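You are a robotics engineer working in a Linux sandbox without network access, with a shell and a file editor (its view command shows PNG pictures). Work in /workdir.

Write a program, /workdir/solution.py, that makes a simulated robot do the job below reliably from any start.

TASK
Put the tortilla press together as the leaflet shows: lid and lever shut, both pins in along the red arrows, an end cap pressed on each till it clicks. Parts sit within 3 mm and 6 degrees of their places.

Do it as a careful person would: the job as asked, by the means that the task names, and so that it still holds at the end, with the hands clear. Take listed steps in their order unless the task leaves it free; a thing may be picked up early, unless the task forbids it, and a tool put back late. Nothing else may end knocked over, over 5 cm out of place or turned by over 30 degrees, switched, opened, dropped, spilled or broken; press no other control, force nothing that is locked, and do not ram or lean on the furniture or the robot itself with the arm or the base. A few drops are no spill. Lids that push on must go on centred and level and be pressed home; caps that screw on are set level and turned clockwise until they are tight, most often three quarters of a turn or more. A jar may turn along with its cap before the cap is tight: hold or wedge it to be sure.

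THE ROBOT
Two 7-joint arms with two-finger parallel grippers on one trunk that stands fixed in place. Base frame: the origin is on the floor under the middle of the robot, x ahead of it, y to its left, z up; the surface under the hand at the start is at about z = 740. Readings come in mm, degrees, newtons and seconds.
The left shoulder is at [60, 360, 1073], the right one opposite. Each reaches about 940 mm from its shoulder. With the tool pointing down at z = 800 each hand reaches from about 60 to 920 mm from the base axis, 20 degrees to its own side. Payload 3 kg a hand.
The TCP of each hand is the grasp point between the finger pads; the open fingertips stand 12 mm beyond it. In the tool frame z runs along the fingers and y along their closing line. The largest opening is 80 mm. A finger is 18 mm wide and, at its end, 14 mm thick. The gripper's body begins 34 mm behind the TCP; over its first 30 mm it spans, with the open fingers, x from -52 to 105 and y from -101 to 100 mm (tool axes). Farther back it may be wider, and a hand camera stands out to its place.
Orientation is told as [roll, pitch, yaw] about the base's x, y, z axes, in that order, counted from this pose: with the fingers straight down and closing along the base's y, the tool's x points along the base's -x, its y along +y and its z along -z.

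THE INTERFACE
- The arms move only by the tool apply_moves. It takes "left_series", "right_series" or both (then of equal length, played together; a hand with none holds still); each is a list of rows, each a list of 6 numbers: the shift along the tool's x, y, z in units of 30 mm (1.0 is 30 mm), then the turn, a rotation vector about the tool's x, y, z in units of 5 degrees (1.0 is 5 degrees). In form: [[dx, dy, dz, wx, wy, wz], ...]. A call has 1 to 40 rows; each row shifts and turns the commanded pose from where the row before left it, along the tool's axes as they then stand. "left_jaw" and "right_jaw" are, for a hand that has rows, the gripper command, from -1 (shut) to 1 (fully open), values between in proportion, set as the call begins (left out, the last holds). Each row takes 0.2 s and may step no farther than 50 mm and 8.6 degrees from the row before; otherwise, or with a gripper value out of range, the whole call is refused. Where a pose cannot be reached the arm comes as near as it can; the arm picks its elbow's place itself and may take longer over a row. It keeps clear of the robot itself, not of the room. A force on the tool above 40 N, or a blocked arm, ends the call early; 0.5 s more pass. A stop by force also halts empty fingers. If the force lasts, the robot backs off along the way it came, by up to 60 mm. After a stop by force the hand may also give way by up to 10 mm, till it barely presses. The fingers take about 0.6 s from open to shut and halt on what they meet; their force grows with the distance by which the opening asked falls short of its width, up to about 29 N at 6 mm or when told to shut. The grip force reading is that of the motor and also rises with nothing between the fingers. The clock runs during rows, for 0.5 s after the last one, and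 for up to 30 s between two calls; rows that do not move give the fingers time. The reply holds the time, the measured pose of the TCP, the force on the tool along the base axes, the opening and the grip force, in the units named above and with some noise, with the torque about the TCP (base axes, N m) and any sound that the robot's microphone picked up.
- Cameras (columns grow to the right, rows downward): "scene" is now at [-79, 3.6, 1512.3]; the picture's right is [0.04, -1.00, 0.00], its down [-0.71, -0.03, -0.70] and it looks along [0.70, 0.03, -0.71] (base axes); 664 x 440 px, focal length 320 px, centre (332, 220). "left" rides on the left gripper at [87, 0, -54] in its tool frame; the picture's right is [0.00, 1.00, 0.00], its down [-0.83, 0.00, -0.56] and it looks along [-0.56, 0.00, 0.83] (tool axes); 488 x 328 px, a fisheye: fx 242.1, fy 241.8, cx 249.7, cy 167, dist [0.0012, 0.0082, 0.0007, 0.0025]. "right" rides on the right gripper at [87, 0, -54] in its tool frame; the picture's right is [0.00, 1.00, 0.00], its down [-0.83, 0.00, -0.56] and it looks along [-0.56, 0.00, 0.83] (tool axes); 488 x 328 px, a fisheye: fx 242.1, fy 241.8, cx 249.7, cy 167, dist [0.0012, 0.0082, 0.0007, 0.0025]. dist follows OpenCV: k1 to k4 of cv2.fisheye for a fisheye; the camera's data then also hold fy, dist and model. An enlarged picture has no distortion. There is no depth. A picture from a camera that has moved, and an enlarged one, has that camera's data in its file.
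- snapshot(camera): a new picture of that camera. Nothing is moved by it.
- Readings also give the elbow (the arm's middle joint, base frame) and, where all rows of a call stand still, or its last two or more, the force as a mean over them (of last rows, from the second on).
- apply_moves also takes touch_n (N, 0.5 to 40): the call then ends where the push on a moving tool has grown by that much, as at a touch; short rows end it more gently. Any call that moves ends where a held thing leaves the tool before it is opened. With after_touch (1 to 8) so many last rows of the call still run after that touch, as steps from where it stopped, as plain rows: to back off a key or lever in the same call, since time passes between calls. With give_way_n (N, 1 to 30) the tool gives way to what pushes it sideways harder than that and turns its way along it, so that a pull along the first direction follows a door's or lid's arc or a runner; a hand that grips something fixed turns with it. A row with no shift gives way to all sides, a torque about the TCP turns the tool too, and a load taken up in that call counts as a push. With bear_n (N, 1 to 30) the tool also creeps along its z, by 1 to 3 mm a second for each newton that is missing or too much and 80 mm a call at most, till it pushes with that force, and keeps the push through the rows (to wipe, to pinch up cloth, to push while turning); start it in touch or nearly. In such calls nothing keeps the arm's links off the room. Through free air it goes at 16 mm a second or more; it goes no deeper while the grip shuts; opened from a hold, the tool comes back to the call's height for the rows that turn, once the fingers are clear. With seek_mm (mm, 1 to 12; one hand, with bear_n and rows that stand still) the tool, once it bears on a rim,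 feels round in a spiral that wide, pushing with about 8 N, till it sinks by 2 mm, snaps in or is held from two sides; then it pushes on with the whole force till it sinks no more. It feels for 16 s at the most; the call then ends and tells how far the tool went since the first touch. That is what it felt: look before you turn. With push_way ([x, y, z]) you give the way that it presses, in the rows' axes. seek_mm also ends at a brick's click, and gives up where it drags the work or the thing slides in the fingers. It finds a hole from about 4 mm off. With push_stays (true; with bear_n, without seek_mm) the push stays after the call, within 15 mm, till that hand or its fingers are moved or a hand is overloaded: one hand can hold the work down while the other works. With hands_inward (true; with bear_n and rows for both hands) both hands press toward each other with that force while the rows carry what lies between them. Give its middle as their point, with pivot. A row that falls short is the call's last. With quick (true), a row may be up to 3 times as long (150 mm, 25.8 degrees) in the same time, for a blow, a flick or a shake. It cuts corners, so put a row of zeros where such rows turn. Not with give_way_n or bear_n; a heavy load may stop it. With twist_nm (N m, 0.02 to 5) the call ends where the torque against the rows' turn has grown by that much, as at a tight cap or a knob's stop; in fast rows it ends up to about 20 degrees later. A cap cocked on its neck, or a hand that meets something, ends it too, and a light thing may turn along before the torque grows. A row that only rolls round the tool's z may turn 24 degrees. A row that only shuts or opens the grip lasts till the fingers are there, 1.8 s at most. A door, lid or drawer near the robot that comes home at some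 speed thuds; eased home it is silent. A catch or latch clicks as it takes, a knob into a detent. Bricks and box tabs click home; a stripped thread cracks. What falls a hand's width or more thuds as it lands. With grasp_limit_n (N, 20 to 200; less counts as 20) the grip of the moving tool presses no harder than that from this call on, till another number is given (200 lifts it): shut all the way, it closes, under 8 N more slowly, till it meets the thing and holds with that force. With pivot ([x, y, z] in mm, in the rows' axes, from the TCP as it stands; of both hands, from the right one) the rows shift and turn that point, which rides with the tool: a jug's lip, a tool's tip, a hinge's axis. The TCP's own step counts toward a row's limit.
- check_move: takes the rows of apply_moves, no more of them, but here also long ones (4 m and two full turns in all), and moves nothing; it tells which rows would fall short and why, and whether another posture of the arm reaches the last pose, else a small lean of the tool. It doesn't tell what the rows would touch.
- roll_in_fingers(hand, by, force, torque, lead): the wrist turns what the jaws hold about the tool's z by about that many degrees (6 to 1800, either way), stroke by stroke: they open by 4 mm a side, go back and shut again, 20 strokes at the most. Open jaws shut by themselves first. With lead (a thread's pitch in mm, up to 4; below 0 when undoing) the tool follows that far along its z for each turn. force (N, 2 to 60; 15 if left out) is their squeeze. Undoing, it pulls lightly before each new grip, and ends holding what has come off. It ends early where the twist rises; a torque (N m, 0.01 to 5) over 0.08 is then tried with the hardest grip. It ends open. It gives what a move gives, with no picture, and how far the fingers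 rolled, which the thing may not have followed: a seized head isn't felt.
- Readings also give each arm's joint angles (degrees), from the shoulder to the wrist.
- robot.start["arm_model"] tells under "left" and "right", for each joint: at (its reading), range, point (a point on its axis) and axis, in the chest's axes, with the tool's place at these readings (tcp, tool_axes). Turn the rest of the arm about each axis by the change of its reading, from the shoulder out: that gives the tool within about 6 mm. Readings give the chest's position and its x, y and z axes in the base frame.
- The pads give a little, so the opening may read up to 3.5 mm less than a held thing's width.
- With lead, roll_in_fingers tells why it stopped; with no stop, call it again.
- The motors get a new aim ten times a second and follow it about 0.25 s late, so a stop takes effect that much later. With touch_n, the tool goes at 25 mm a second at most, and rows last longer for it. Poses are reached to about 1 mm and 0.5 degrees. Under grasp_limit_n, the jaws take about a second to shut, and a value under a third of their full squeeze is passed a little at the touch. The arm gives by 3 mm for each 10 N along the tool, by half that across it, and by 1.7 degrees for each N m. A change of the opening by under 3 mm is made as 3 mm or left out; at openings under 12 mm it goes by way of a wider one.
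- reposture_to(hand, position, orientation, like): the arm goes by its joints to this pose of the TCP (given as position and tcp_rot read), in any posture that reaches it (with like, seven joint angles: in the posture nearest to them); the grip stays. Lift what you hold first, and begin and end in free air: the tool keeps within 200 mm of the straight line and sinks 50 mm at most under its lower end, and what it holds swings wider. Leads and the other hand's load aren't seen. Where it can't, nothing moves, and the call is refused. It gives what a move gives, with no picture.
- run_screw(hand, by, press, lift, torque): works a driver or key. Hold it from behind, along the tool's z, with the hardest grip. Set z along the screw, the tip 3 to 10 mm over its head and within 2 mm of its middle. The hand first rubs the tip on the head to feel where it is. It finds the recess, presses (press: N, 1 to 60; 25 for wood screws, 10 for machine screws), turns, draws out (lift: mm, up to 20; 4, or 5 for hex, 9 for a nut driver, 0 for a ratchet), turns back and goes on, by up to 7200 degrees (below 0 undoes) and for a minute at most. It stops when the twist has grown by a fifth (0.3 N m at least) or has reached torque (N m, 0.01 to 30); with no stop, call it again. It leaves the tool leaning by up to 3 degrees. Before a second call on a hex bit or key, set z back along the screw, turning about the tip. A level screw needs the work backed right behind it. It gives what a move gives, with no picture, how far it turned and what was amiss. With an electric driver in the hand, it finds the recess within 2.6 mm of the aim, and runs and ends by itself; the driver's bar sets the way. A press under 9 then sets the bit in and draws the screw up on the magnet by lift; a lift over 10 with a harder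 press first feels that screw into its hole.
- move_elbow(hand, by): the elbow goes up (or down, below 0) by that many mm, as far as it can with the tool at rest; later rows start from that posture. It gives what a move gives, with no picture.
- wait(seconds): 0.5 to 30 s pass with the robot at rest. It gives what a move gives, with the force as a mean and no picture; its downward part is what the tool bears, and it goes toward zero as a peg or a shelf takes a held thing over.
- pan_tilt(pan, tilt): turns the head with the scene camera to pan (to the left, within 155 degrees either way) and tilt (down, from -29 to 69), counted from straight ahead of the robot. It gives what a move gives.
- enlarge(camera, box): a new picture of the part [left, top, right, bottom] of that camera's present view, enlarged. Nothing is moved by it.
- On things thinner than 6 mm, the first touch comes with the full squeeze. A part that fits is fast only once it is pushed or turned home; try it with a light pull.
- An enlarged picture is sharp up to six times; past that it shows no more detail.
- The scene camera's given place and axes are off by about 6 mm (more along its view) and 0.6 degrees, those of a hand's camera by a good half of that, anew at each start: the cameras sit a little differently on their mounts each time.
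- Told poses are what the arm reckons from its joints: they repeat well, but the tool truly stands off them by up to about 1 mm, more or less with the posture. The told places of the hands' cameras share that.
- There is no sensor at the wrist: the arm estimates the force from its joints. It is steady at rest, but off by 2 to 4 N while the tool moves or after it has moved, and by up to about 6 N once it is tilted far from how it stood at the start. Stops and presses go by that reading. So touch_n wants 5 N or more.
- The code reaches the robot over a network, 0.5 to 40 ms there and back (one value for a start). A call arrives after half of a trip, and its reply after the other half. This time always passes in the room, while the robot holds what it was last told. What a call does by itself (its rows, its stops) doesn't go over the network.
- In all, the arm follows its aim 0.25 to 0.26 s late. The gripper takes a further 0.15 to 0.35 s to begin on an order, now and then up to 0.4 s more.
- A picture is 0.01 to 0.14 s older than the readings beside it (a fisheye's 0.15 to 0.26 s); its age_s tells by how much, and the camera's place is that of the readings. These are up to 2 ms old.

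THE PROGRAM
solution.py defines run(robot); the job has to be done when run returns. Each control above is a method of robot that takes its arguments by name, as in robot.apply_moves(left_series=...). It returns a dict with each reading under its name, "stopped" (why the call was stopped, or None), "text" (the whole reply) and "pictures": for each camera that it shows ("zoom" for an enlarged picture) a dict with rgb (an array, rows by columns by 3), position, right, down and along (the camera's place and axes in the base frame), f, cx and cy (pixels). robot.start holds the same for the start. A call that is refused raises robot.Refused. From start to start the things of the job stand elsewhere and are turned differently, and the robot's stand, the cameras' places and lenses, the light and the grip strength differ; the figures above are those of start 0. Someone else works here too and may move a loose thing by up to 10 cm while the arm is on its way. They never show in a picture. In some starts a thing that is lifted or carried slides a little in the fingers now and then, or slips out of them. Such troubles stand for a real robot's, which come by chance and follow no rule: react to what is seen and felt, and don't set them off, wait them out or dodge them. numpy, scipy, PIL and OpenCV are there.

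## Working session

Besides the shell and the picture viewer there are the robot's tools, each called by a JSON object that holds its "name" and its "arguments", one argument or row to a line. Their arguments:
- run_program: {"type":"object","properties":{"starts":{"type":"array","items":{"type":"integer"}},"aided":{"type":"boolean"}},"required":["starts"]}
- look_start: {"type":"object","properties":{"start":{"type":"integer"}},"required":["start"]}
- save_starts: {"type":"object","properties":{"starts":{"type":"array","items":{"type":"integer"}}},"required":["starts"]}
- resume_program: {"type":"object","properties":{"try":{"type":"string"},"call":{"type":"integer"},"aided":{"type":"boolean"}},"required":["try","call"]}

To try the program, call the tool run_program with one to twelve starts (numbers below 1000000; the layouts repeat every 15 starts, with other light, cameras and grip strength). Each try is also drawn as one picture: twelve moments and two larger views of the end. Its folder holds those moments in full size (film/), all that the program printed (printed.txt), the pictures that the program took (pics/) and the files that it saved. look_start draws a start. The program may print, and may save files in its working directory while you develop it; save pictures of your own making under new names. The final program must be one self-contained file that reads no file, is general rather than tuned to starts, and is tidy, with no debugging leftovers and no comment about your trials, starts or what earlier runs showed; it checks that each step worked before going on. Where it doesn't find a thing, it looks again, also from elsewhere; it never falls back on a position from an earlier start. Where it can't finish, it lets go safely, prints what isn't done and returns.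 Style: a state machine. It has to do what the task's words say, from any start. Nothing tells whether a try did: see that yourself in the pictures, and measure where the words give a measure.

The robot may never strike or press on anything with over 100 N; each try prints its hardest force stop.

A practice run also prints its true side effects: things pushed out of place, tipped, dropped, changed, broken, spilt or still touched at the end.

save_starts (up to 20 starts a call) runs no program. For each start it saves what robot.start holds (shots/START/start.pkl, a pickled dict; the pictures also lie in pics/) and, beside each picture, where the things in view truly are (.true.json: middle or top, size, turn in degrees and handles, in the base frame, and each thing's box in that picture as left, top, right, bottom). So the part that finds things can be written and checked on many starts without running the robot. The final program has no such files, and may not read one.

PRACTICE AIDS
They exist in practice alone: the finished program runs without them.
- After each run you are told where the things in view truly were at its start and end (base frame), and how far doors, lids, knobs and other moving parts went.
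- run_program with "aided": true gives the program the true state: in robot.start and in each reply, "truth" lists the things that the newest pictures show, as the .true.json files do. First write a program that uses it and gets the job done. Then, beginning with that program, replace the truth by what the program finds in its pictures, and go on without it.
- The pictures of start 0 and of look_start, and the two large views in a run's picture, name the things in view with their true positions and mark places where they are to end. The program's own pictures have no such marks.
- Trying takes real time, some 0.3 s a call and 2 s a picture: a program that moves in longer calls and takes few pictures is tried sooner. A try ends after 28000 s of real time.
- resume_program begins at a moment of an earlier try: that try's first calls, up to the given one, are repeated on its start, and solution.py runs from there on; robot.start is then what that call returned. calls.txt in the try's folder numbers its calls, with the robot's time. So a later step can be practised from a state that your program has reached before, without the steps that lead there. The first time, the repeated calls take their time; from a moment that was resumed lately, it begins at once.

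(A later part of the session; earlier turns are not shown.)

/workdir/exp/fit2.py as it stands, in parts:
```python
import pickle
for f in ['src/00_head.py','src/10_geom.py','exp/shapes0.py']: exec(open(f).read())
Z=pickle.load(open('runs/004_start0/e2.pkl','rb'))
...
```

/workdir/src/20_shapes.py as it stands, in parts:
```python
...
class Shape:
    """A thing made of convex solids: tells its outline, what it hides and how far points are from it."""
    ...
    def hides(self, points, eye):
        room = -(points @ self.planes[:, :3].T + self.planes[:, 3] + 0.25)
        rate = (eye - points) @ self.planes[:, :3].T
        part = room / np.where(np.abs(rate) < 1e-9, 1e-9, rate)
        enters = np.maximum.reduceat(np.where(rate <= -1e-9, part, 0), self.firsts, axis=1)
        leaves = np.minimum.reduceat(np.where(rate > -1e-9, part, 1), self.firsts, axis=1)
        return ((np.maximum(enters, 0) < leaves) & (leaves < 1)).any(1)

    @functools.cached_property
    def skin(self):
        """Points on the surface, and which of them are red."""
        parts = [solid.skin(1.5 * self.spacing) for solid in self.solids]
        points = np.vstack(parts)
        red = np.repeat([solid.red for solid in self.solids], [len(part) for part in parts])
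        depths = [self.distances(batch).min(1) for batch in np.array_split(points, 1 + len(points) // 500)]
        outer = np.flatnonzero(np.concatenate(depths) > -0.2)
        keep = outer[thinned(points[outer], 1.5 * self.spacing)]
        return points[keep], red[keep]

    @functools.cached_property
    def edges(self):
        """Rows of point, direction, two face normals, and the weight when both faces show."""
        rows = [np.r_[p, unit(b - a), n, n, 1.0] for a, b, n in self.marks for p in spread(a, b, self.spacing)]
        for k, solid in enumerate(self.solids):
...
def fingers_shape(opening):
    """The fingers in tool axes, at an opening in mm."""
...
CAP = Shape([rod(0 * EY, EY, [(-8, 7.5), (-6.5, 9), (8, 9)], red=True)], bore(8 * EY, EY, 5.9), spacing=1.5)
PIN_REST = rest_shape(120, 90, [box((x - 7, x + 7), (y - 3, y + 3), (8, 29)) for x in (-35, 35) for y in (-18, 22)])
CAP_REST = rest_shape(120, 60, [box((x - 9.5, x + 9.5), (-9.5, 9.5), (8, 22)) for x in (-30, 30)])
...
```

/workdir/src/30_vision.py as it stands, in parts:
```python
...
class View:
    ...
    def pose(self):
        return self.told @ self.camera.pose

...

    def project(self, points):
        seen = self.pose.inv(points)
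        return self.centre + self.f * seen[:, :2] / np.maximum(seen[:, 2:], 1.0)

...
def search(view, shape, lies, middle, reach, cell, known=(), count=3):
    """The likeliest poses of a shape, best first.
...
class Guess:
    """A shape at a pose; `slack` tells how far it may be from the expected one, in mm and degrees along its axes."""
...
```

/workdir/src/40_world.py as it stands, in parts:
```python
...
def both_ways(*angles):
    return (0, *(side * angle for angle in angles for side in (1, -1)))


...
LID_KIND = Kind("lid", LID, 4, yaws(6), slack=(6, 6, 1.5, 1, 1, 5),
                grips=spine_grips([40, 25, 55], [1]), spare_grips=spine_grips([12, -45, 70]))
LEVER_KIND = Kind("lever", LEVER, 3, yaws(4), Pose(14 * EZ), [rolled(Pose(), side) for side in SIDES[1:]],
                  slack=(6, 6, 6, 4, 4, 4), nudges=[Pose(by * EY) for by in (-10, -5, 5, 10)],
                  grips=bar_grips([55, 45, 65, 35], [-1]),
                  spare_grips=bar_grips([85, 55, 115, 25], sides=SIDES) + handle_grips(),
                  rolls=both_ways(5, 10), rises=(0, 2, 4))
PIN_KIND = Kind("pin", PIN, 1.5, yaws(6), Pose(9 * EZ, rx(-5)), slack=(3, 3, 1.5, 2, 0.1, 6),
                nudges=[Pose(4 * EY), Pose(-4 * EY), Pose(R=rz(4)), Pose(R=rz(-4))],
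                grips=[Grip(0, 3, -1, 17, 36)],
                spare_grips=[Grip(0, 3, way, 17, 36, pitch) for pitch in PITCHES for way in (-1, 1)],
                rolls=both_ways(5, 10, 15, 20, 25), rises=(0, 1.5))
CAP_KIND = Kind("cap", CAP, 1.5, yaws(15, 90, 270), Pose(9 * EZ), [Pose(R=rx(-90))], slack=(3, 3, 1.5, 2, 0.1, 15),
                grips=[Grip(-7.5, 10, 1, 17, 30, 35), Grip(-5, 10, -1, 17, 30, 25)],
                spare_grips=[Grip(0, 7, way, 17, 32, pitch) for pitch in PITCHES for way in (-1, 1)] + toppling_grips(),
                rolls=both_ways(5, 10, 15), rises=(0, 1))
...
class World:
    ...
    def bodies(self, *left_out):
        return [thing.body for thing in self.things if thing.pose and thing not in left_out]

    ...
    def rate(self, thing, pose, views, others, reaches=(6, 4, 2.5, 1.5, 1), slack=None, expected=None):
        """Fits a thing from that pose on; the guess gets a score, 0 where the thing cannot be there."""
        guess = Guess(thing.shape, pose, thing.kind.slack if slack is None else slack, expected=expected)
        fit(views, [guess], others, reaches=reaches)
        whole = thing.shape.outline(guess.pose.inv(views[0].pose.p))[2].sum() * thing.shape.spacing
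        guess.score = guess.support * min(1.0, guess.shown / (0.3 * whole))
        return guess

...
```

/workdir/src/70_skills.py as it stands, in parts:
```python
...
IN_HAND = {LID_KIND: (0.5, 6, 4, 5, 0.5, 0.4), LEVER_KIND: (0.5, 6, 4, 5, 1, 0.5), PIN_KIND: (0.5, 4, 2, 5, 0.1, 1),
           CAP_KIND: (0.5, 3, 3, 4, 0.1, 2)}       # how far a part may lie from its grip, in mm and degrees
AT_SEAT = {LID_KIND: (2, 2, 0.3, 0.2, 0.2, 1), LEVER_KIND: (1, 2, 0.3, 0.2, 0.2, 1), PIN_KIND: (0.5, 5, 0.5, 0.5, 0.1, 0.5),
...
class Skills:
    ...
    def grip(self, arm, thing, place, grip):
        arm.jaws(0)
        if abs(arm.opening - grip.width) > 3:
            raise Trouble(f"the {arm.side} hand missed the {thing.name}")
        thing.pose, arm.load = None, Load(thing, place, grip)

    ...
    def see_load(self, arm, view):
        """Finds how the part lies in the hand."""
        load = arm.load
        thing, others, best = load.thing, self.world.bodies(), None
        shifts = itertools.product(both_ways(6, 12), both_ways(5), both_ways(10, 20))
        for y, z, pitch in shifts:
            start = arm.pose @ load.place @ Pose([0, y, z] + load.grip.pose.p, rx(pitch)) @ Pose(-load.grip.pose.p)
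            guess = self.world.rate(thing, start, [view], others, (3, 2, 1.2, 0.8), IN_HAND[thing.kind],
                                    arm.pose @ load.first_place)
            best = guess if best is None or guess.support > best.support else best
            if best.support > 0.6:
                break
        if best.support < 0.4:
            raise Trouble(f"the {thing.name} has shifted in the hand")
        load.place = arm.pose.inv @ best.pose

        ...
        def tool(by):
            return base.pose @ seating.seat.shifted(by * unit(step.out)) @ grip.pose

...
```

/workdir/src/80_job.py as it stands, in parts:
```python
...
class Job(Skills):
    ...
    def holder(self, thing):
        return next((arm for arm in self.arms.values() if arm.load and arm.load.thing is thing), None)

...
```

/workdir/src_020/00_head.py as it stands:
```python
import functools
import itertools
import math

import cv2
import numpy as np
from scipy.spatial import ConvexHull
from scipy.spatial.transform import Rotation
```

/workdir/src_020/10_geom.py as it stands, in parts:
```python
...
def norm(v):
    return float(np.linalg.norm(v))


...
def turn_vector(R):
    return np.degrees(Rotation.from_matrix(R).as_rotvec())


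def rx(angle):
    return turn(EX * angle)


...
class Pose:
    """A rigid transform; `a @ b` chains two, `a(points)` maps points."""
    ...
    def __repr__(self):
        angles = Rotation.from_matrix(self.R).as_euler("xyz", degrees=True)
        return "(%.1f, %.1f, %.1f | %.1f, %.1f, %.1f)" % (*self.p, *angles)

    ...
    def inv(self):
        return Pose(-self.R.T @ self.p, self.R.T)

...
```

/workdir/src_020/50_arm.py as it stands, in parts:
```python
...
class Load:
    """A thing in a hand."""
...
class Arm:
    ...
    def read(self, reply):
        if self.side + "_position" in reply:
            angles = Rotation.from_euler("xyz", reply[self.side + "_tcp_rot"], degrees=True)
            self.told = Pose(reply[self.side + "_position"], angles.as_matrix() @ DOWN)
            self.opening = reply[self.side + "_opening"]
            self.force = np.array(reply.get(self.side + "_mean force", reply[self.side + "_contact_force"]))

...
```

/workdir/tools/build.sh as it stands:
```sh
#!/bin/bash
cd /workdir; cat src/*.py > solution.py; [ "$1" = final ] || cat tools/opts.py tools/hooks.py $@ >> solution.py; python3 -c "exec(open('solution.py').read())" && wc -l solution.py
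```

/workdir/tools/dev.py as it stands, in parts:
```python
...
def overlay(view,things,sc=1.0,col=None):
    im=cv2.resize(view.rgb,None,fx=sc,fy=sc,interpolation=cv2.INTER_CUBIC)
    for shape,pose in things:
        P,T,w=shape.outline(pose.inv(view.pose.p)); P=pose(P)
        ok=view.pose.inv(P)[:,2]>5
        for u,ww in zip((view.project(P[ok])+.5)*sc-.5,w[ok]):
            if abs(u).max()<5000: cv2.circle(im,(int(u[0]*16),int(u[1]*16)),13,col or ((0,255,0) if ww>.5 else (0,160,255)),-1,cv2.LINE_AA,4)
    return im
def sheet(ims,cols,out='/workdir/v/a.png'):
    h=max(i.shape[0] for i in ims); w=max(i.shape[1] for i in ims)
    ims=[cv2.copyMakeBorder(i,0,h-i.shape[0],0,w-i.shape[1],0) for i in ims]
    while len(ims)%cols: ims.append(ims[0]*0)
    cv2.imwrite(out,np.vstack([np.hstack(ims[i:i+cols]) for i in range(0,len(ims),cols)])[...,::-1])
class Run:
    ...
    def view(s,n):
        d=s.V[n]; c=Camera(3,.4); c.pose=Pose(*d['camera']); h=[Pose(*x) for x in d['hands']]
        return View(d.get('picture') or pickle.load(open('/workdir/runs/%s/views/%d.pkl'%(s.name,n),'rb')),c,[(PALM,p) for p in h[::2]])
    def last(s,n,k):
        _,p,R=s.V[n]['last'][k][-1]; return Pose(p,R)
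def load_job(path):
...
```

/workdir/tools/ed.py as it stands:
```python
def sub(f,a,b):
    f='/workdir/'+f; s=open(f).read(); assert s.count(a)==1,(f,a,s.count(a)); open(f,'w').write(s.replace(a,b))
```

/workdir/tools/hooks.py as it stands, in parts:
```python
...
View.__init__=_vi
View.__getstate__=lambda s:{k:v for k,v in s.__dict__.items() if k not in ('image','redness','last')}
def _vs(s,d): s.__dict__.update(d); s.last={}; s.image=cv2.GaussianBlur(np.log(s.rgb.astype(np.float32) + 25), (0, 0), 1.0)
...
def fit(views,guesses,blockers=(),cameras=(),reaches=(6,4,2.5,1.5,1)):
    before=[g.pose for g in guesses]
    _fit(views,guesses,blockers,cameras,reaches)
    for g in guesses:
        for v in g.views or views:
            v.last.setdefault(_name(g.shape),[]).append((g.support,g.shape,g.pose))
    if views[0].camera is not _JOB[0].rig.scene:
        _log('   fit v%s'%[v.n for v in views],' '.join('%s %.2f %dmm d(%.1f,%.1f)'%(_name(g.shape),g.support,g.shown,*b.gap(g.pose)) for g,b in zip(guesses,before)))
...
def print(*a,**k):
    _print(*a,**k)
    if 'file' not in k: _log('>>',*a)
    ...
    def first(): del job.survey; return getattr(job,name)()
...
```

View /workdir/v/a.png

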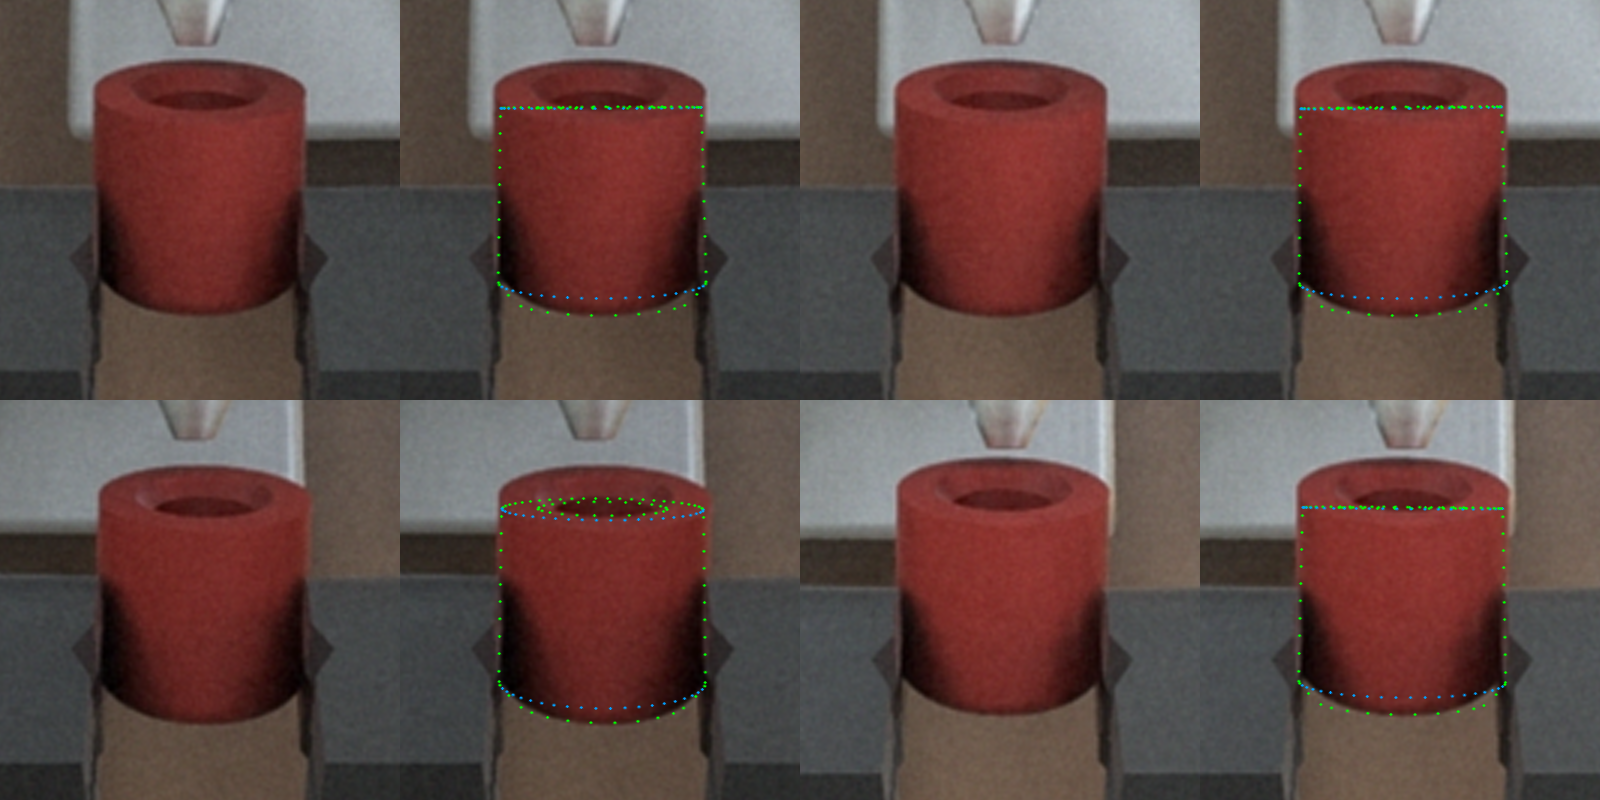

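```bash
cd /workdir && cat > exp/loads.py <<'E'
# collects in-hand views: (run, view, kind, arm pose, first place, grip)
exec(open('tools/dev.py').read())
import re
def collect(pattern):
    out=[]
    for d in sorted(glob.glob(pattern)):
        if not os.path.exists(d+'/views.pkl'): continue
        name=d.split('/')[-1]; r=Run(name); st=None; lastv=None
        for line in open(d+'/log.txt'):
            m=re.search(r'(SET_DOWN|INSERT_PIN|PUT_CAP|HAND_OVER) done \d call (\d+)',line)
            if m: st=name+'/states/%s_%s.pkl'%(m[2],m[1].lower()); j=None
            m=re.search(r'fit v\[(\d+)\]',line)
            if m: lastv=int(m[1])
            if '  load' in line and 'hand_over' not in st:
                j=j or load_job(st); a=j.holder(j.part)
                out.append((r,lastv,j,a))
    return out
E
cat > exp/t22.py <<'E'
exec(open('exp/loads.py').read())
L=[x for x in collect('runs/024_start*') if x[2].part.kind is CAP_KIND]
solid=CAP.solids
shapes={'old':CAP,'plain':Shape(solid,spacing=1.5)}
rng=np.random.default_rng(0)
res={k:[] for k in shapes}
for r,n,j,a in L:
    v=r.view(n); tool=v.hands[0][1]; v.hands.append((fingers_shape(17),tool)); load=a.load
    for k,s in shapes.items():
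        j.part.shape=s; row=[]
        for y,z,p in [(0,0,0),(3,0,0),(-3,0,0),(0,3,0),(0,-3,0),(0,0,8),(0,0,-8),(6,0,0),(0,0,-20),(0,5,10)]:
            start=tool@load.first_place@Pose([0,y,z],rx(p))
            g=j.world.rate(j.part,start,[v],[],(3,2,1.2,.8),IN_HAND[CAP_KIND],tool@load.first_place)
            e=(tool@load.first_place).inv@g.pose; row.append([*e.p,*turn_vector(e.R),g.support])
        res[k].append(row)
np.set_printoptions(precision=2,suppress=True,linewidth=150)
for k,R in res.items():
    R=np.array(R); print(k,len(R),'mean',R[:,0].mean(0),'sd',R[:,0].std(0),'min support',R[:,0,6].min())
    off=(np.abs(R[:,:,1:3]-R[:,:1,1:3]).max(2)>1)|(np.abs(R[:,:,3]-R[:,:1,3])>3)
    print('  off',off.mean(0),'their support max',R[:,:,6][off].max(),np.percentile(R[:,:,6][off],[50,90]))
    print('  big',[(L[i][0].name[-2:],L[i][1],R[i,0,1:4].round(1).tolist()) for i in range(len(R)) if np.abs(R[i,0,:3]).max()>1.5 or abs(R[i,0,3])>3])
E
time python3 exp/t22.py
```

```text
old 79 mean [-0.01  0.27  0.54 -1.09  0.   -0.22  0.79] sd [0.27 0.82 1.28 4.97 0.02 0.49 0.13] min support 0.24756351016551725
  off [0.   0.65 0.96 0.24 0.14 0.13 0.13 0.95 0.35 0.33] their support max 0.9084770119947804 [0.74 0.84]
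  big [('31', 42, [-0.2, 1.6, 0.2]), ('31', 44, [1.1, 1.5, 0.5]), ('31', 45, [1.1, 1.5, 0.4]), ('31', 80, [-0.0, 1.5, -1.0]), ('32', 42, [0.6, 2.0, 0.3]), ('32', 44, [0.5, 1.7, -0.2]), ('32', 45, [0.7, 2.1, 0.3]), ('32', 71, [0.3, 2.0, 0.5]), ('32', 73, [0.2, 1.8, -0.3]), ('34', 47, [0.5, 0.8, 3.6]), ('36', 45, [-2.5, 0.8, 5.3]), ('36', 46, [-2.1, 0.5, 3.3]), ('36', 47, [-0.9, -0.5, -4.3]), ('37', 42, [1.2, -1.8, -13.7]), ('37', 44, [1.5, -1.2, -13.7]), ('37', 48, [1.3, -1.3, -13.8]), ('37', 50, [1.3, -1.3, -13.9]), ('37', 51, [1.5, -1.2, -13.8]), ('37', 98, [-0.6, -3.4, -14.4]), ('37', 100, [-0.1, -3.8, -8.0]), ('37', 101, [-0.0, -3.6, -8.8]), ('37', 102, [1.9, 0.6, -12.5]), ('37', 103, [1.4, -2.3, -13.8]), ('37', 107, [2.6, 3.1, 5.6]), ('37', 109, [1.9, 1.4, 8.3]), ('37', 110, [2.5, 2.0, 5.9]), ('37', 113, [-0.2, -0.9, 4.1]), ('38', 45, [0.2, 1.8, -0.2]), ('39', 44, [0.5, 1.7, 2.7]), ('39', 45, [0.3, 1.7, 1.0]), ('39', 71, [0.3, 1.5, 1.0]), ('39', 73, [0.2, 1.5, 0.5]), ('39', 75, [-0.5, -1.6, -8.9]), ('41', 45, [0.6, 1.2, 3.0]), ('41', 48, [0.7, 1.2, 3.2]), ('42', 86, [0.2, 1.6, -1.2])]
plain 79 mean [-0.02  0.22  0.5  -0.73  0.   -0.22  0.81] sd [0.27 0.81 1.46 4.31 0.02 0.57 0.13] min support 0.3216339116798039
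  off [0.   0.56 0.95 0.22 0.15 0.11 0.09 0.95 0.32 0.28] their support max 0.9331571839067259 [0.69 0.88]
  big [('31', 42, [-0.3, 1.6, 0.0]), ('31', 44, [1.1, 1.6, -0.1]), ('31', 45, [1.1, 1.6, -0.1]), ('31', 80, [-0.0, 1.7, -2.3]), ('32', 42, [0.6, 1.9, 0.3]), ('32', 44, [0.4, 1.7, -0.2]), ('32', 45, [0.6, 2.0, 0.4]), ('32', 71, [0.2, 2.0, 0.6]), ('32', 73, [0.2, 1.9, -1.1]), ('34', 47, [0.3, 0.6, 3.1]), ('36', 45, [-2.5, 0.8, 5.3]), ('36', 46, [-2.1, 0.5, 3.3]), ('36', 47, [-0.9, -0.5, -4.3]), ('37', 42, [1.0, -2.4, -13.2]), ('37', 44, [1.6, -1.5, -11.5]), ('37', 48, [1.0, -2.2, -13.1]), ('37', 50, [1.2, -1.7, -13.4]), ('37', 51, [1.5, -2.0, -10.6]), ('37', 98, [-1.0, -4.4, -13.5]), ('37', 100, [-0.6, -4.9, -6.6]), ('37', 101, [-0.6, -5.0, -7.7]), ('37', 103, [1.3, -0.6, -10.1]), ('37', 107, [2.4, 2.4, 5.3]), ('37', 109, [2.0, 1.8, 8.1]), ('37', 110, [2.3, 1.8, 5.9]), ('37', 113, [0.0, -0.7, 3.3]), ('38', 44, [1.1, 3.2, 6.0]), ('39', 73, [0.2, 1.5, 0.5]), ('39', 74, [1.6, 1.9, -0.6]), ('39', 75, [1.5, 1.5, 0.3]), ('41', 48, [0.6, 1.1, 3.2])]
real	0m10.101s
user	0m9.544s
sys	0m0.692s
```

```bash
cd /workdir && cat > exp/t23.py <<'E'
import re,glob,numpy as np
for d in sorted(glob.glob('runs/02[34]_start*')):
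    seq=[];cur=None
    for line in open(d+'/log.txt'):
        m=re.search(r'(SET_DOWN|INSERT_PIN|PUT_CAP) done (\d)',line)
        if m: cur=[m[1][:3]+m[2]]; seq.append(cur)
        m=re.search(r'fit v\[(\d+)\] \w+ ([\d.]+)',line)
        if m: v=m[1],m[2]
        if '  load' in line and cur:
            x=[float(t) for t in re.findall(r'-?[\d.]+',line.split('load')[1])]
            cur.append((v,x[1],x[2],x[3]))
    out=[]
    for c in seq:
        a=np.array([x[1:] for x in c[1:]])
        if len(a) and ((np.abs(a[:,:2]).max()>3.0) or np.abs(a[:,2]).max()>3 or min(float(x[0][1]) for x in c[1:])<.6) and d[-2:]!='37': out.append(c[0]+' '+' '.join('v%s:%s(%.0f,%.0f,%.0f)'%(*x[0],*x[1:]) for x in c[1:]))
    for o in out: print(d[-2:],o)
E
python3 exp/t23.py | cut -c1-200
```

```text
28 SET3 v57:0.78(0,1,-2) v58:0.79(0,1,-4) v59:0.79(0,1,-5)
33 SET3 v56:0.79(1,3,-4) v57:0.80(1,3,-4)
34 SET0 v24:0.65(2,-2,4) v25:0.62(2,-2,3) v26:0.83(3,-5,6) v27:0.82(3,-5,6)
34 PUT2 v44:0.88(-0,0,3) v46:0.76(-0,0,2) v47:0.78(0,1,4)
36 PUT2 v43:0.90(-1,-0,-3) v45:0.91(-1,-0,-5) v46:0.88(-2,1,3) v47:0.91(-1,-0,-4) v48:0.87(-1,-0,-3)
36 SET3 v56:0.79(-0,1,-1) v57:0.75(0,0,-1) v58:0.76(0,0,-1) v59:0.76(1,9,-9) v60:0.74(1,9,-9)
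41 PUT2 v45:0.85(-0,1,3) v47:0.82(-0,1,2) v48:0.81(-0,1,3)
42 SET3 v65:0.73(0,2,-5) v66:0.71(0,2,-4)
```

```bash
cd /workdir && cat > exp/t24.py <<'E'
exec(open('exp/loads.py').read())
import copy
L=[x for x in collect('runs/02[34]_start*') if x[2].part.kind is CAP_KIND]
S=Shape(CAP.solids,spacing=1.5); S.CREASE=0
def red(v,c=8,lo=.45,w=.35):
    im=cv2.GaussianBlur(v.rgb.astype(np.float32),(0,0),1.0); im=np.log(im+c)
    e=np.clip((im[...,0]-im[...,1:].max(2)-lo)/w,0,1)
    u=copy.copy(v); u.image=np.dstack([e,e])*.5; return u
def red0(v):
    u=copy.copy(v); u.image=np.dstack([v.redness]*2)*.5; return u
vs={'redness':red0,'c8':red}
res={k:[] for k in vs}; ims=[]
for i,(r,n,j,a) in enumerate(L):
    v0=r.view(n); tool=v0.hands[0][1]; v0.hands.append((fingers_shape(17),tool)); load=a.load
    for k,f in vs.items():
        v=f(v0); j.part.shape=S; row=[]
        for y,z,p in [(0,0,0),(3,0,0),(-3,0,0),(0,3,0),(0,-3,0),(0,0,8),(0,0,-8),(6,0,0),(0,0,-20),(0,5,10)]:
            start=tool@load.first_place@Pose([0,y,z],rx(p))
            g=j.world.rate(j.part,start,[v],[],(8,5,3,2,1.2,.8),(0.5,3,1,2,.1,2),tool@load.first_place)
            e=(tool@load.first_place).inv@g.pose; row.append([*e.p,*turn_vector(e.R),g.support])
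            if i%20==3 and len(row)==1:
                c=v.project(g.pose.p[None])[0]; v.rgb=np.dstack([(v.image[...,0]*400).astype(np.uint8)]*3); s=2
                im=overlay(v,[(S,g.pose)],s); x,y=(c*s).astype(int); im=cv2.copyMakeBorder(im,130,130,130,130,0); ims.append(im[y:y+260,x:x+260])
        res[k].append(row)
sheet(ims,6)
np.set_printoptions(precision=2,suppress=True,linewidth=150)
for k,R in res.items():
    R=np.array(R); print(k,len(R),'mean',R[:,0].mean(0),'sd',R[:,0].std(0),'min support',R[:,0,6].min())
    off=(np.abs(R[:,:,1:3]-R[:,:1,1:3]).max(2)>1)|(np.abs(R[:,:,3]-R[:,:1,3])>3)
    print('  off',off.mean(0),'their support',off.any() and np.percentile(R[:,:,6][off],[50,90,100]))
    print('  big',[(L[i][0].name[-2:],L[i][1],R[i,0,1:4].round(1).tolist()) for i in range(len(R)) if np.abs(R[i,0,:3]).max()>2 or abs(R[i,0,3])>3][:14])
E
time python3 exp/t24.py
```

```text
redness 115 mean [-0.08  0.63 -0.93 -1.04 -0.   -0.44  0.83] sd [0.28 2.5  0.62 1.4  0.01 0.92 0.05] min support 0.6665839246920967
  off [0. 0. 0. 0. 0. 0. 0. 0. 0. 0.] their support False
  big [('28', 46, [11.9, -4.0, -6.3]), ('28', 48, [9.2, -3.1, -5.6]), ('28', 49, [9.3, -3.1, -5.8]), ('30', 55, [-0.7, -1.4, -3.0]), ('36', 43, [4.5, -1.8, -3.2]), ('36', 45, [2.5, -1.3, -3.8]), ('36', 46, [3.1, -1.4, -3.5]), ('36', 47, [2.8, -1.3, -3.0]), ('36', 48, [2.8, -1.3, -3.7]), ('37', 42, [3.9, 0.2, 1.9]), ('37', 44, [3.3, -0.8, 0.4]), ('37', 48, [3.6, -0.1, 1.4]), ('37', 50, [3.2, -0.8, 0.3]), ('37', 51, [3.3, -0.6, 0.7])]
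c8 115 mean [ 0.04  0.45 -1.16 -1.29 -0.   -0.06  0.88] sd [0.23 2.21 0.47 1.56 0.01 0.83 0.05] min support 0.7196937626473091
  off [0. 0. 0. 0. 0. 0. 0. 0. 0. 0.] their support False
  big [('28', 46, [8.2, -2.7, -7.1]), ('28', 48, [7.1, -2.4, -7.1]), ('28', 49, [6.6, -2.3, -7.7]), ('30', 55, [-0.7, -1.6, -3.4]), ('36', 43, [3.4, -1.3, -3.0]), ('36', 45, [2.4, -1.2, -4.2]), ('36', 46, [2.4, -1.2, -4.4]), ('36', 47, [2.2, -1.1, -4.0]), ('36', 48, [2.4, -1.2, -4.4]), ('37', 42, [3.8, -0.2, 2.1]), ('37', 44, [3.2, -1.1, 0.5]), ('37', 48, [3.4, -0.6, 1.1]), ('37', 50, [3.1, -1.1, 0.4]), ('37', 51, [3.1, -1.1, 0.8])]
real	0m21.377s
user	0m19.546s
sys	0m1.851s
```

View /workdir/v/a.png

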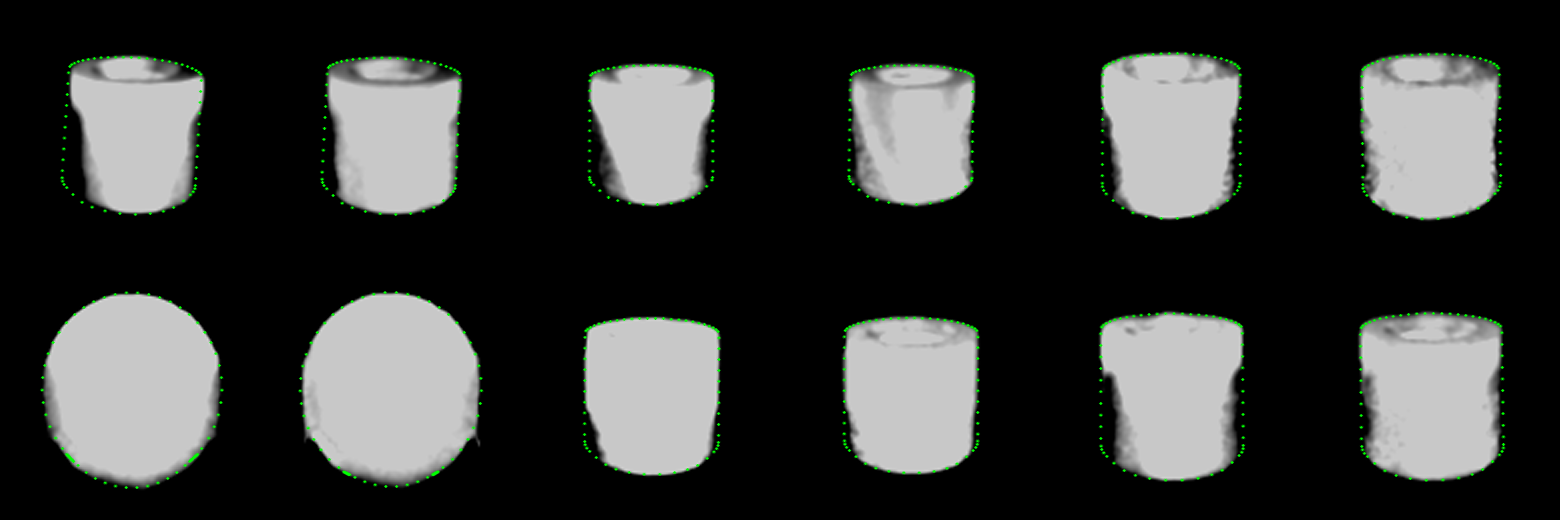

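```bash
cd /workdir && cat > exp/t25.py <<'E'
exec(open('exp/loads.py').read())
import copy
L=[x for x in collect('runs/02[34]_start*') if x[2].part.kind is CAP_KIND]
S=Shape(CAP.solids,spacing=1.5)
def red0(v):
    u=copy.copy(v); u.image=np.dstack([v.redness]*2)*.5; return u
def go(j,v,u,start,exp,s1,s2,r2):
    g=Guess(S,start,s1,expected=exp); fit([u],[g],reaches=(8,5,3,2))
    return j.world.rate(j.part,g.pose,[v],[],r2,s2,exp)
vs={'a':((0.3,1,1,1,.1,1),(0.5,3,3,4,.1,2),(1.2,.8)),'b':((0.3,.5,.5,.5,.1,1),(0.3,1,1,1,.1,1),(1.2,.8)),'c':((0.3,.5,.5,.5,.1,1),(0.3,.5,.5,.5,.1,1),(1.5,1,.8)),'d':((0.3,.5,.5,.5,.1,1),(0.3,.3,.3,.3,.1,1),(1.5,1,.8))}
res={k:[] for k in vs}
for i,(r,n,j,a) in enumerate(L):
    v=r.view(n); tool=v.hands[0][1]; v.hands.append((fingers_shape(17),tool)); load=a.load; u=red0(v)
    for k,f in vs.items():
        row=[]
        for y,z,p in [(0,0,0),(4,0,0),(-4,0,0),(0,3,0),(0,0,8)]:
            start=tool@load.first_place@Pose([0,y,z],rx(p))
            g=go(j,v,u,start,start,*f)
            e=(tool@load.first_place).inv@g.pose; row.append([*e.p,*turn_vector(e.R),g.support])
        res[k].append(row)
np.set_printoptions(precision=2,suppress=True,linewidth=150)
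for k,R in res.items():
    R=np.array(R); print(k,len(R),'mean',R[:,0].mean(0),'sd',R[:,0].std(0),'support',np.percentile(R[:,0,6],[0,5,50]))
    print('  rms shift',np.sqrt(((R[:,1:,1:4]-R[:,:1,1:4])**2).mean(0)).tolist().__repr__() if 0 else np.sqrt(((R[:,1:,1:4]-R[:,:1,1:4])**2).mean(0)).ravel(),'sup',R[:,1:,6].min(0))
    print('  big',[(L[i][0].name[-2:],L[i][1],*R[i,0,1:4].round(1).tolist()) for i in range(len(R)) if np.abs(R[i,0,:3]).max()>2 or abs(R[i,0,3])>3][:12])
E
time python3 exp/t25.py
```

```text
a 115 mean [ 0.03  0.82  0.8   0.32 -0.   -0.16  0.83] sd [0.26 1.82 0.8  2.43 0.01 0.25 0.04] support [0.72 0.77 0.83]
  rms shift [0.18 0.13 0.16 2.21 0.5  1.26 0.08 0.29 0.15 0.98 0.5  3.3 ] sup [0.72 0.22 0.72 0.7 ]
  big [('28', 46, 2.0, -1.1, -10.3), ('28', 48, 1.7, -1.1, -9.9), ('28', 49, 1.4, -1.0, -9.9), ('28', 78, 0.0, 2.1, -0.8), ('29', 42, -0.1, 2.2, 0.7), ('29', 45, 0.0, 2.3, 0.4), ('32', 45, 0.6, 2.0, 0.3), ('32', 71, 0.3, 2.0, 0.5), ('34', 47, 0.4, 0.5, 3.1), ('36', 45, -0.8, -0.6, -4.8), ('36', 46, -0.8, -0.6, -4.9), ('36', 47, -0.9, -0.5, -4.7)]
b 115 mean [ 0.02  0.71  0.47  0.48 -0.   -0.12  0.82] sd [0.23 1.77 0.53 0.81 0.   0.14 0.04] support [0.71 0.77 0.81]
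  rms shift [0.75 0.52 0.25 2.41 0.52 0.39 0.56 1.33 0.27 0.56 0.78 6.75] sup [0.72 0.22 0.36 0.59]
  big [('37', 42, 4.0, 0.9, 2.5), ('37', 44, 3.9, 0.6, 2.1), ('37', 48, 3.8, 0.7, 2.1), ('37', 50, 3.8, 0.5, 2.0), ('37', 51, 3.8, 0.6, 2.1), ('37', 98, 2.4, 0.1, 2.1), ('37', 100, 2.3, -0.2, 1.8), ('37', 101, 2.2, -0.3, 1.8), ('37', 102, 3.9, -0.1, 2.5), ('37', 103, 4.0, -0.1, 2.5), ('37', 107, 6.2, -0.2, 2.4), ('37', 109, 6.1, -0.3, 2.3)]
c 115 mean [ 0.02  0.56  0.1   0.16 -0.   -0.08  0.8 ] sd [0.24 1.61 0.49 0.26 0.   0.17 0.05] support [0.62 0.72 0.8 ]
  rms shift [0.99 0.79 0.25 2.47 0.91 0.3  0.83 2.2  0.22 0.4  0.32 7.71] sup [0.7  0.21 0.26 0.47]
  big [('37', 42, 3.1, -0.4, 0.1), ('37', 44, 3.5, -0.3, 0.7), ('37', 48, 3.3, -0.2, 0.6), ('37', 50, 3.5, -0.4, 0.7), ('37', 51, 3.5, -0.4, 0.7), ('37', 98, 2.3, -0.2, 0.7), ('37', 100, 2.1, -0.3, 0.6), ('37', 101, 2.2, -0.4, 0.7), ('37', 102, 3.4, -0.8, 0.3), ('37', 103, 3.7, -0.6, 0.6), ('37', 107, 5.0, -1.6, -0.4), ('37', 109, 5.2, -1.4, -0.2)]
d 115 mean [ 0.02  0.22  0.01  0.05  0.   -0.07  0.76] sd [0.23 0.76 0.29 0.09 0.   0.17 0.12] support [0.26 0.5  0.8 ]
  rms shift [1.91 0.63 0.13 2.3  0.87 0.17 0.64 2.54 0.08 0.25 0.16 7.91] sup [0.36 0.21 0.22 0.29]
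  big [('37', 50, 2.4, -0.8, -0.2), ('37', 103, 2.2, -0.8, -0.2), ('37', 107, 2.4, -0.6, 0.0), ('37', 109, 2.2, -0.6, 0.1), ('37', 110, 2.3, -0.6, 0.1)]
real	0m24.820s
user	0m23.544s
sys	0m1.194s
```

```bash
cd /workdir && python3 - <<'E'
import sys; sys.path.insert(0,'tools')
from ed import sub
sub('src/00_head.py','import functools','import copy\nimport functools')
sub('src/20_shapes.py','''PIN_REST = ''','''PLAIN_CAP = Shape(CAP.solids, spacing=1.5)
PIN_REST = ''')
sub('src/30_vision.py','''    def project(self, points):''','''    @functools.cached_property
    def reds(self):
        """This view with no edges but those round what is red."""
        view = copy.copy(self)
        view.image = np.dstack([self.redness / 2] * 2)
        return view

    def project(self, points):''')
sub('src/70_skills.py','CAP_KIND: (0.5, 3, 3, 4, 0.1, 2)}','CAP_KIND: (0.3, 1.5, 1.2, 1.3, 0.1, 1)}')
sub('src/70_skills.py','''            guess = self.world.rate(thing, start, [view], others, (3, 2, 1.2, 0.8), IN_HAND[thing.kind],
                                    arm.pose @ load.first_place)
''','''            reaches = (3, 2, 1.2, 0.8)
            if thing.kind is CAP_KIND:
                rough = Guess(PLAIN_CAP, start, (0.3, 0.7, 0.7, 0.7, 0.1, 1))
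                fit([view.reds], [rough], reaches=(8, 5, 3, 2))
                start, reaches = rough.pose, reaches[2:]
            guess = self.world.rate(thing, start, [view], others, reaches, IN_HAND[thing.kind], arm.pose @ load.first_place)
''')
sub('tools/hooks.py',"('image','redness','last')","('image','redness','reds','last')")
E
cat > exp/t26.py <<'E'
exec(open('exp/loads.py').read())
import sys
A=collect('runs/02[34]_start*'); np.set_printoptions(precision=2,suppress=True,linewidth=170)
class FA: pass
P=[(3,0,0),(-3,0,0),(6,0,0),(-6,0,0),(0,3,0),(0,-3,0),(0,-6,0),(0,0,5),(0,0,-5),(0,0,10),(0,0,-10),(4,-4,-8),(-4,4,8)]
print(P)
for kind in [globals()[k+'_KIND'] for k in sys.argv[1:]]:
    L=[x for x in A if x[2].part.kind is kind]; L=L[::max(1,len(L)//24)]; bad=[]; sup=[]; t=time.time()
    for r,n,j,a in L:
        v=r.view(n); f=FA(); f.pose=v.hands[0][1]; v.hands.append((fingers_shape(a.load.grip.width),f.pose)); g=a.load.grip
        f.load=Load(j.part,a.load.first_place,g); j.see_load(f,v); true=f.load.place; row=[]
        sup.append(j.world.rate(j.part,f.pose@true,[v],j.world.bodies(),(.8,),[.01]*6).support)
        key={PIN_KIND:[0,67,0],CAP_KIND:[0,8,0],LID_KIND:[0,98,15],LEVER_KIND:[0,0,0]}[kind]
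        for y,z,p in P:
            f.load=Load(j.part,true@Pose([0,y,z]+g.pose.p,rx(p))@Pose(-g.pose.p),g)
            try: j.see_load(f,v); e=norm(f.load.place(key)-true(key)); row.append(e)
            except Trouble: row.append(-1)
        bad.append(row)
    bad=np.array(bad); print(kind.name,len(L),'support',np.percentile(sup,[0,10,50]),'%.2fs'%((time.time()-t)/bad.size)); print('  >1.5',(bad>1.5).mean(0)); print('  >3  ',(bad>3).mean(0),'lost',(bad<0).mean().round(3))
E
(python3 exp/t26.py CAP PIN > /tmp/a.txt &  python3 exp/t26.py LID LEVER > /tmp/b.txt; wait); cat /tmp/a.txt; tail -n +2 /tmp/b.txt
```

```text
Still running in the background as job /tmp/bash_jobs.1000/158bdb2f48ab (pid 6235).
```

```bash
cat /tmp/a.txt /tmp/b.txt; top -bn1 | head -12 | tail -6
```

```text
  PID USER      PR  NI    VIRT    RES    SHR S  %CPU  %MEM     TIME+ COMMAND
   50 root      20   0       0      0      0 R  66.6   0.0   8:40.41 kswapd0
 6241 agent     20   0 2365600   1.8g   2420 D  27.1  47.4   2:09.76 python3.13
 6240 agent     20   0 2370228   1.9g   2416 R  19.7  47.5   2:11.79 python3.13
  352 root       0 -20       0      0      0 I   2.5   0.0   0:28.38 kworker/1+
 6263 agent     20   0    8484   2952    696 R   2.5   0.1   0:01.22 top
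```

```bash
cd /workdir && kill -- -$(cat /tmp/bash_jobs.1000/158bdb2f48ab/pid); sleep 3; python3 - <<'E'
import sys; sys.path.insert(0,'tools')
from ed import sub
sub('exp/loads.py',"j=j or load_job(st); a=j.holder(j.part)","j=j or load_job(st); j.views=[]; a=j.holder(j.part)")
sub('exp/loads.py',"        name=d.split('/')[-1]; r=Run(name);","        name=d.split('/')[-1]; r=Run(name); [x.pop('picture',0) for x in r.V if '024' in name];")
sub('exp/t26.py',"runs/02[34]_start*","runs/024_start*")
sub('exp/t26.py',"len(L)//24","len(L)//16")
E
export OMP_NUM_THREADS=1 OPENBLAS_NUM_THREADS=1; (timeout 500 python3 -u exp/t26.py CAP PIN > /tmp/a.txt &  timeout 500 python3 -u exp/t26.py LID LEVER > /tmp/b.txt; wait); cat /tmp/a.txt; tail -n +2 /tmp/b.txt
```

```text
[(3, 0, 0), (-3, 0, 0), (6, 0, 0), (-6, 0, 0), (0, 3, 0), (0, -3, 0), (0, -6, 0), (0, 0, 5), (0, 0, -5), (0, 0, 10), (0, 0, -10), (4, -4, -8), (-4, 4, 8)]
cap 20 support [0.73 0.77 0.82] 0.01s
  >1.5 [0.   0.   0.05 0.05 0.15 0.   0.95 0.05 0.   0.15 0.6  1.   0.9 ]
  >3   [0.   0.   0.05 0.   0.   0.   0.65 0.   0.   0.05 0.15 0.75 0.05] lost 0.0
pin 18 support [0.61 0.69 0.78] 0.02s
  >1.5 [0.   0.   0.   0.5  0.28 0.   0.5  0.39 0.28 0.5  0.5  0.5  0.5 ]
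  >3   [0.   0.   0.   0.39 0.28 0.   0.5  0.39 0.17 0.5  0.44 0.5  0.5 ] lost 0.0
lid 30 support [0.6  0.61 0.76] 0.05s
  >1.5 [0.07 0.07 0.23 0.23 0.   0.17 0.2  0.2  0.37 0.13 0.03 0.3  0.3 ]
  >3   [0.   0.   0.   0.07 0.   0.   0.   0.   0.   0.1  0.   0.1  0.  ] lost 0.0
lever 29 support [0.6  0.71 0.75] 0.02s
  >1.5 [0.24 0.45 0.97 0.97 0.03 0.07 0.52 0.07 0.24 0.62 0.79 0.93 0.83]
  >3   [0.14 0.17 0.97 0.93 0.03 0.03 0.14 0.03 0.03 0.52 0.79 0.9  0.17] lost 0.0
```

```bash
cd /workdir && cat > exp/t27.py <<'E'
exec(open('exp/loads.py').read())
import sys
A=collect('runs/024_start*'); np.set_printoptions(precision=1,suppress=True,linewidth=170)
for kind in [globals()[k+'_KIND'] for k in sys.argv[1:]]:
    L=[x for x in A if x[2].part.kind is kind]; t=time.time(); out=[]
    key={PIN_KIND:[0,67,0],CAP_KIND:[0,8,0],LID_KIND:[0,98,15],LEVER_KIND:[0,0,0]}[kind]
    if kind is PIN_KIND: L=L[::2]
    for r,n,j,a in L:
        v=r.view(n); tool=v.hands[0][1]; v.hands.append((fingers_shape(a.load.grip.width),tool)); g=a.load.grip; first=tool@a.load.first_place
        G=[]
        for y,z,p in itertools.product(both_ways(4,8),both_ways(4),both_ways(5,10)):
            G.append(j.world.rate(j.part,first@Pose([0,y,z]+g.pose.p,rx(p))@Pose(-g.pose.p),[v],j.world.bodies(),(3,2,1.2,.8),IN_HAND[kind],first))
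        G.sort(key=lambda x:-x.support); b=G[0]; old=r.last(n,kind.name.upper())
        rival=next((x for x in G if norm(x.pose(key)-b.pose(key))>2.5),None)
        e=first.inv@b.pose
        def d(x): e=first.inv@x.pose; return np.r_[(e(g.pose.p)-g.pose.p)[1:],turn_vector(e.R)[0]]
        out.append((b.support,b.support-(rival.support if rival else 0),np.mean([norm(x.pose(key)-b.pose(key))<1.5 for x in G])))
        if norm(old(key)-b.pose(key))>1.5 or np.abs(d(b)).max()>2.5: print(kind.name,r.name[-2:],n,'%.2f'%b.support,d(b),'vs logged %.1f'%norm(old(key)-b.pose(key)),'rival',rival and ('%.2f'%rival.support,d(rival).round().tolist()))
    out=np.array(out); print(kind.name,len(L),'sup',np.percentile(out[:,0],[0,10,50]).round(2).tolist(),'lead',np.percentile(out[:,1],[0,10,50]).round(2).tolist(),'basin',np.percentile(out[:,2],[0,10,50]).round(2).tolist(),'%.1fs'%((time.time()-t)/len(L)))
E
export OMP_NUM_THREADS=1 OPENBLAS_NUM_THREADS=1; (timeout 550 python3 -u exp/t27.py PIN LEVER > /tmp/a.txt &  timeout 550 python3 -u exp/t27.py LID > /tmp/b.txt; wait); cat /tmp/a.txt /tmp/b.txt
```

```text
pin 52 sup [0.61, 0.7, 0.78] lead [0.01, 0.01, 0.03] basin [0.15, 0.2, 0.34] 0.9s
lever 31 59 0.70 [-0.  -2.7 -2.9] vs logged 0.2 rival ('0.65', [4.0, -3.0, -3.0])
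lever 33 56 0.78 [ 1.  -0.5 -3.7] vs logged 0.3 rival ('0.71', [4.0, -0.0, -3.0])
lever 33 57 0.79 [ 1.3 -0.8 -3.5] vs logged 0.6 rival ('0.71', [4.0, -1.0, -3.0])
lever 36 59 0.76 [ 1.5  0.8 -8.9] vs logged 0.0 rival ('0.70', [9.0, -4.0, -6.0])
lever 36 60 0.74 [ 1.6  0.9 -8.6] vs logged 0.4 rival ('0.70', [2.0, -2.0, -7.0])
lever 37 79 0.69 [-0.2 -3.1 -4.9] vs logged 0.5 rival ('0.63', [4.0, -3.0, -5.0])
lever 38 59 0.75 [ 0.1 -2.1 -2.9] vs logged 0.0 rival ('0.69', [3.0, -5.0, -10.0])
lever 39 54 0.80 [-0.4 -0.8 -2.6] vs logged 0.3 rival ('0.71', [-3.0, -1.0, -2.0])
lever 40 54 0.79 [ 0.8 -2.8 -3.1] vs logged 0.6 rival ('0.75', [1.0, -4.0, -7.0])
lever 40 55 0.78 [ 0.7 -2.6 -3.3] vs logged 0.8 rival ('0.72', [1.0, -4.0, -8.0])
lever 42 65 0.73 [ 0.6 -4.2 -5. ] vs logged 0.0 rival ('0.63', [5.0, -4.0, -6.0])
lever 42 66 0.72 [ 0.5 -4.  -4.4] vs logged 0.1 rival ('0.67', [1.0, -4.0, -1.0])
lever 29 sup [0.69, 0.72, 0.76] lead [0.0, 0.01, 0.05] basin [0.08, 0.12, 0.24] 1.0s
lid 33 24 0.81 [-0.4 -0.9  3.6] vs logged 1.7 rival ('0.56', [1.0, 1.0, -1.0])
lid 33 25 0.84 [-0.3 -0.9  3.5] vs logged 1.8 rival ('0.60', [3.0, -2.0, 2.0])
lid 34 24 0.80 [-0.8 -0.7  6.5] vs logged 1.8 rival ('0.56', [4.0, 4.0, -5.0])
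lid 34 25 0.83 [-0.8 -0.6  6.6] vs logged 2.5 rival ('0.62', [0.0, 0.0, 3.0])
lid 34 26 0.84 [-0.8 -0.7  6.6] vs logged 0.3 rival ('0.63', [0.0, 0.0, 3.0])
lid 34 27 0.82 [-0.8 -0.7  6.6] vs logged 0.0 rival ('0.67', [-0.0, -1.0, 5.0])
lid 30 sup [0.69, 0.73, 0.8] lead [0.08, 0.16, 0.23] basin [0.15, 0.18, 0.26] 1.2s
```

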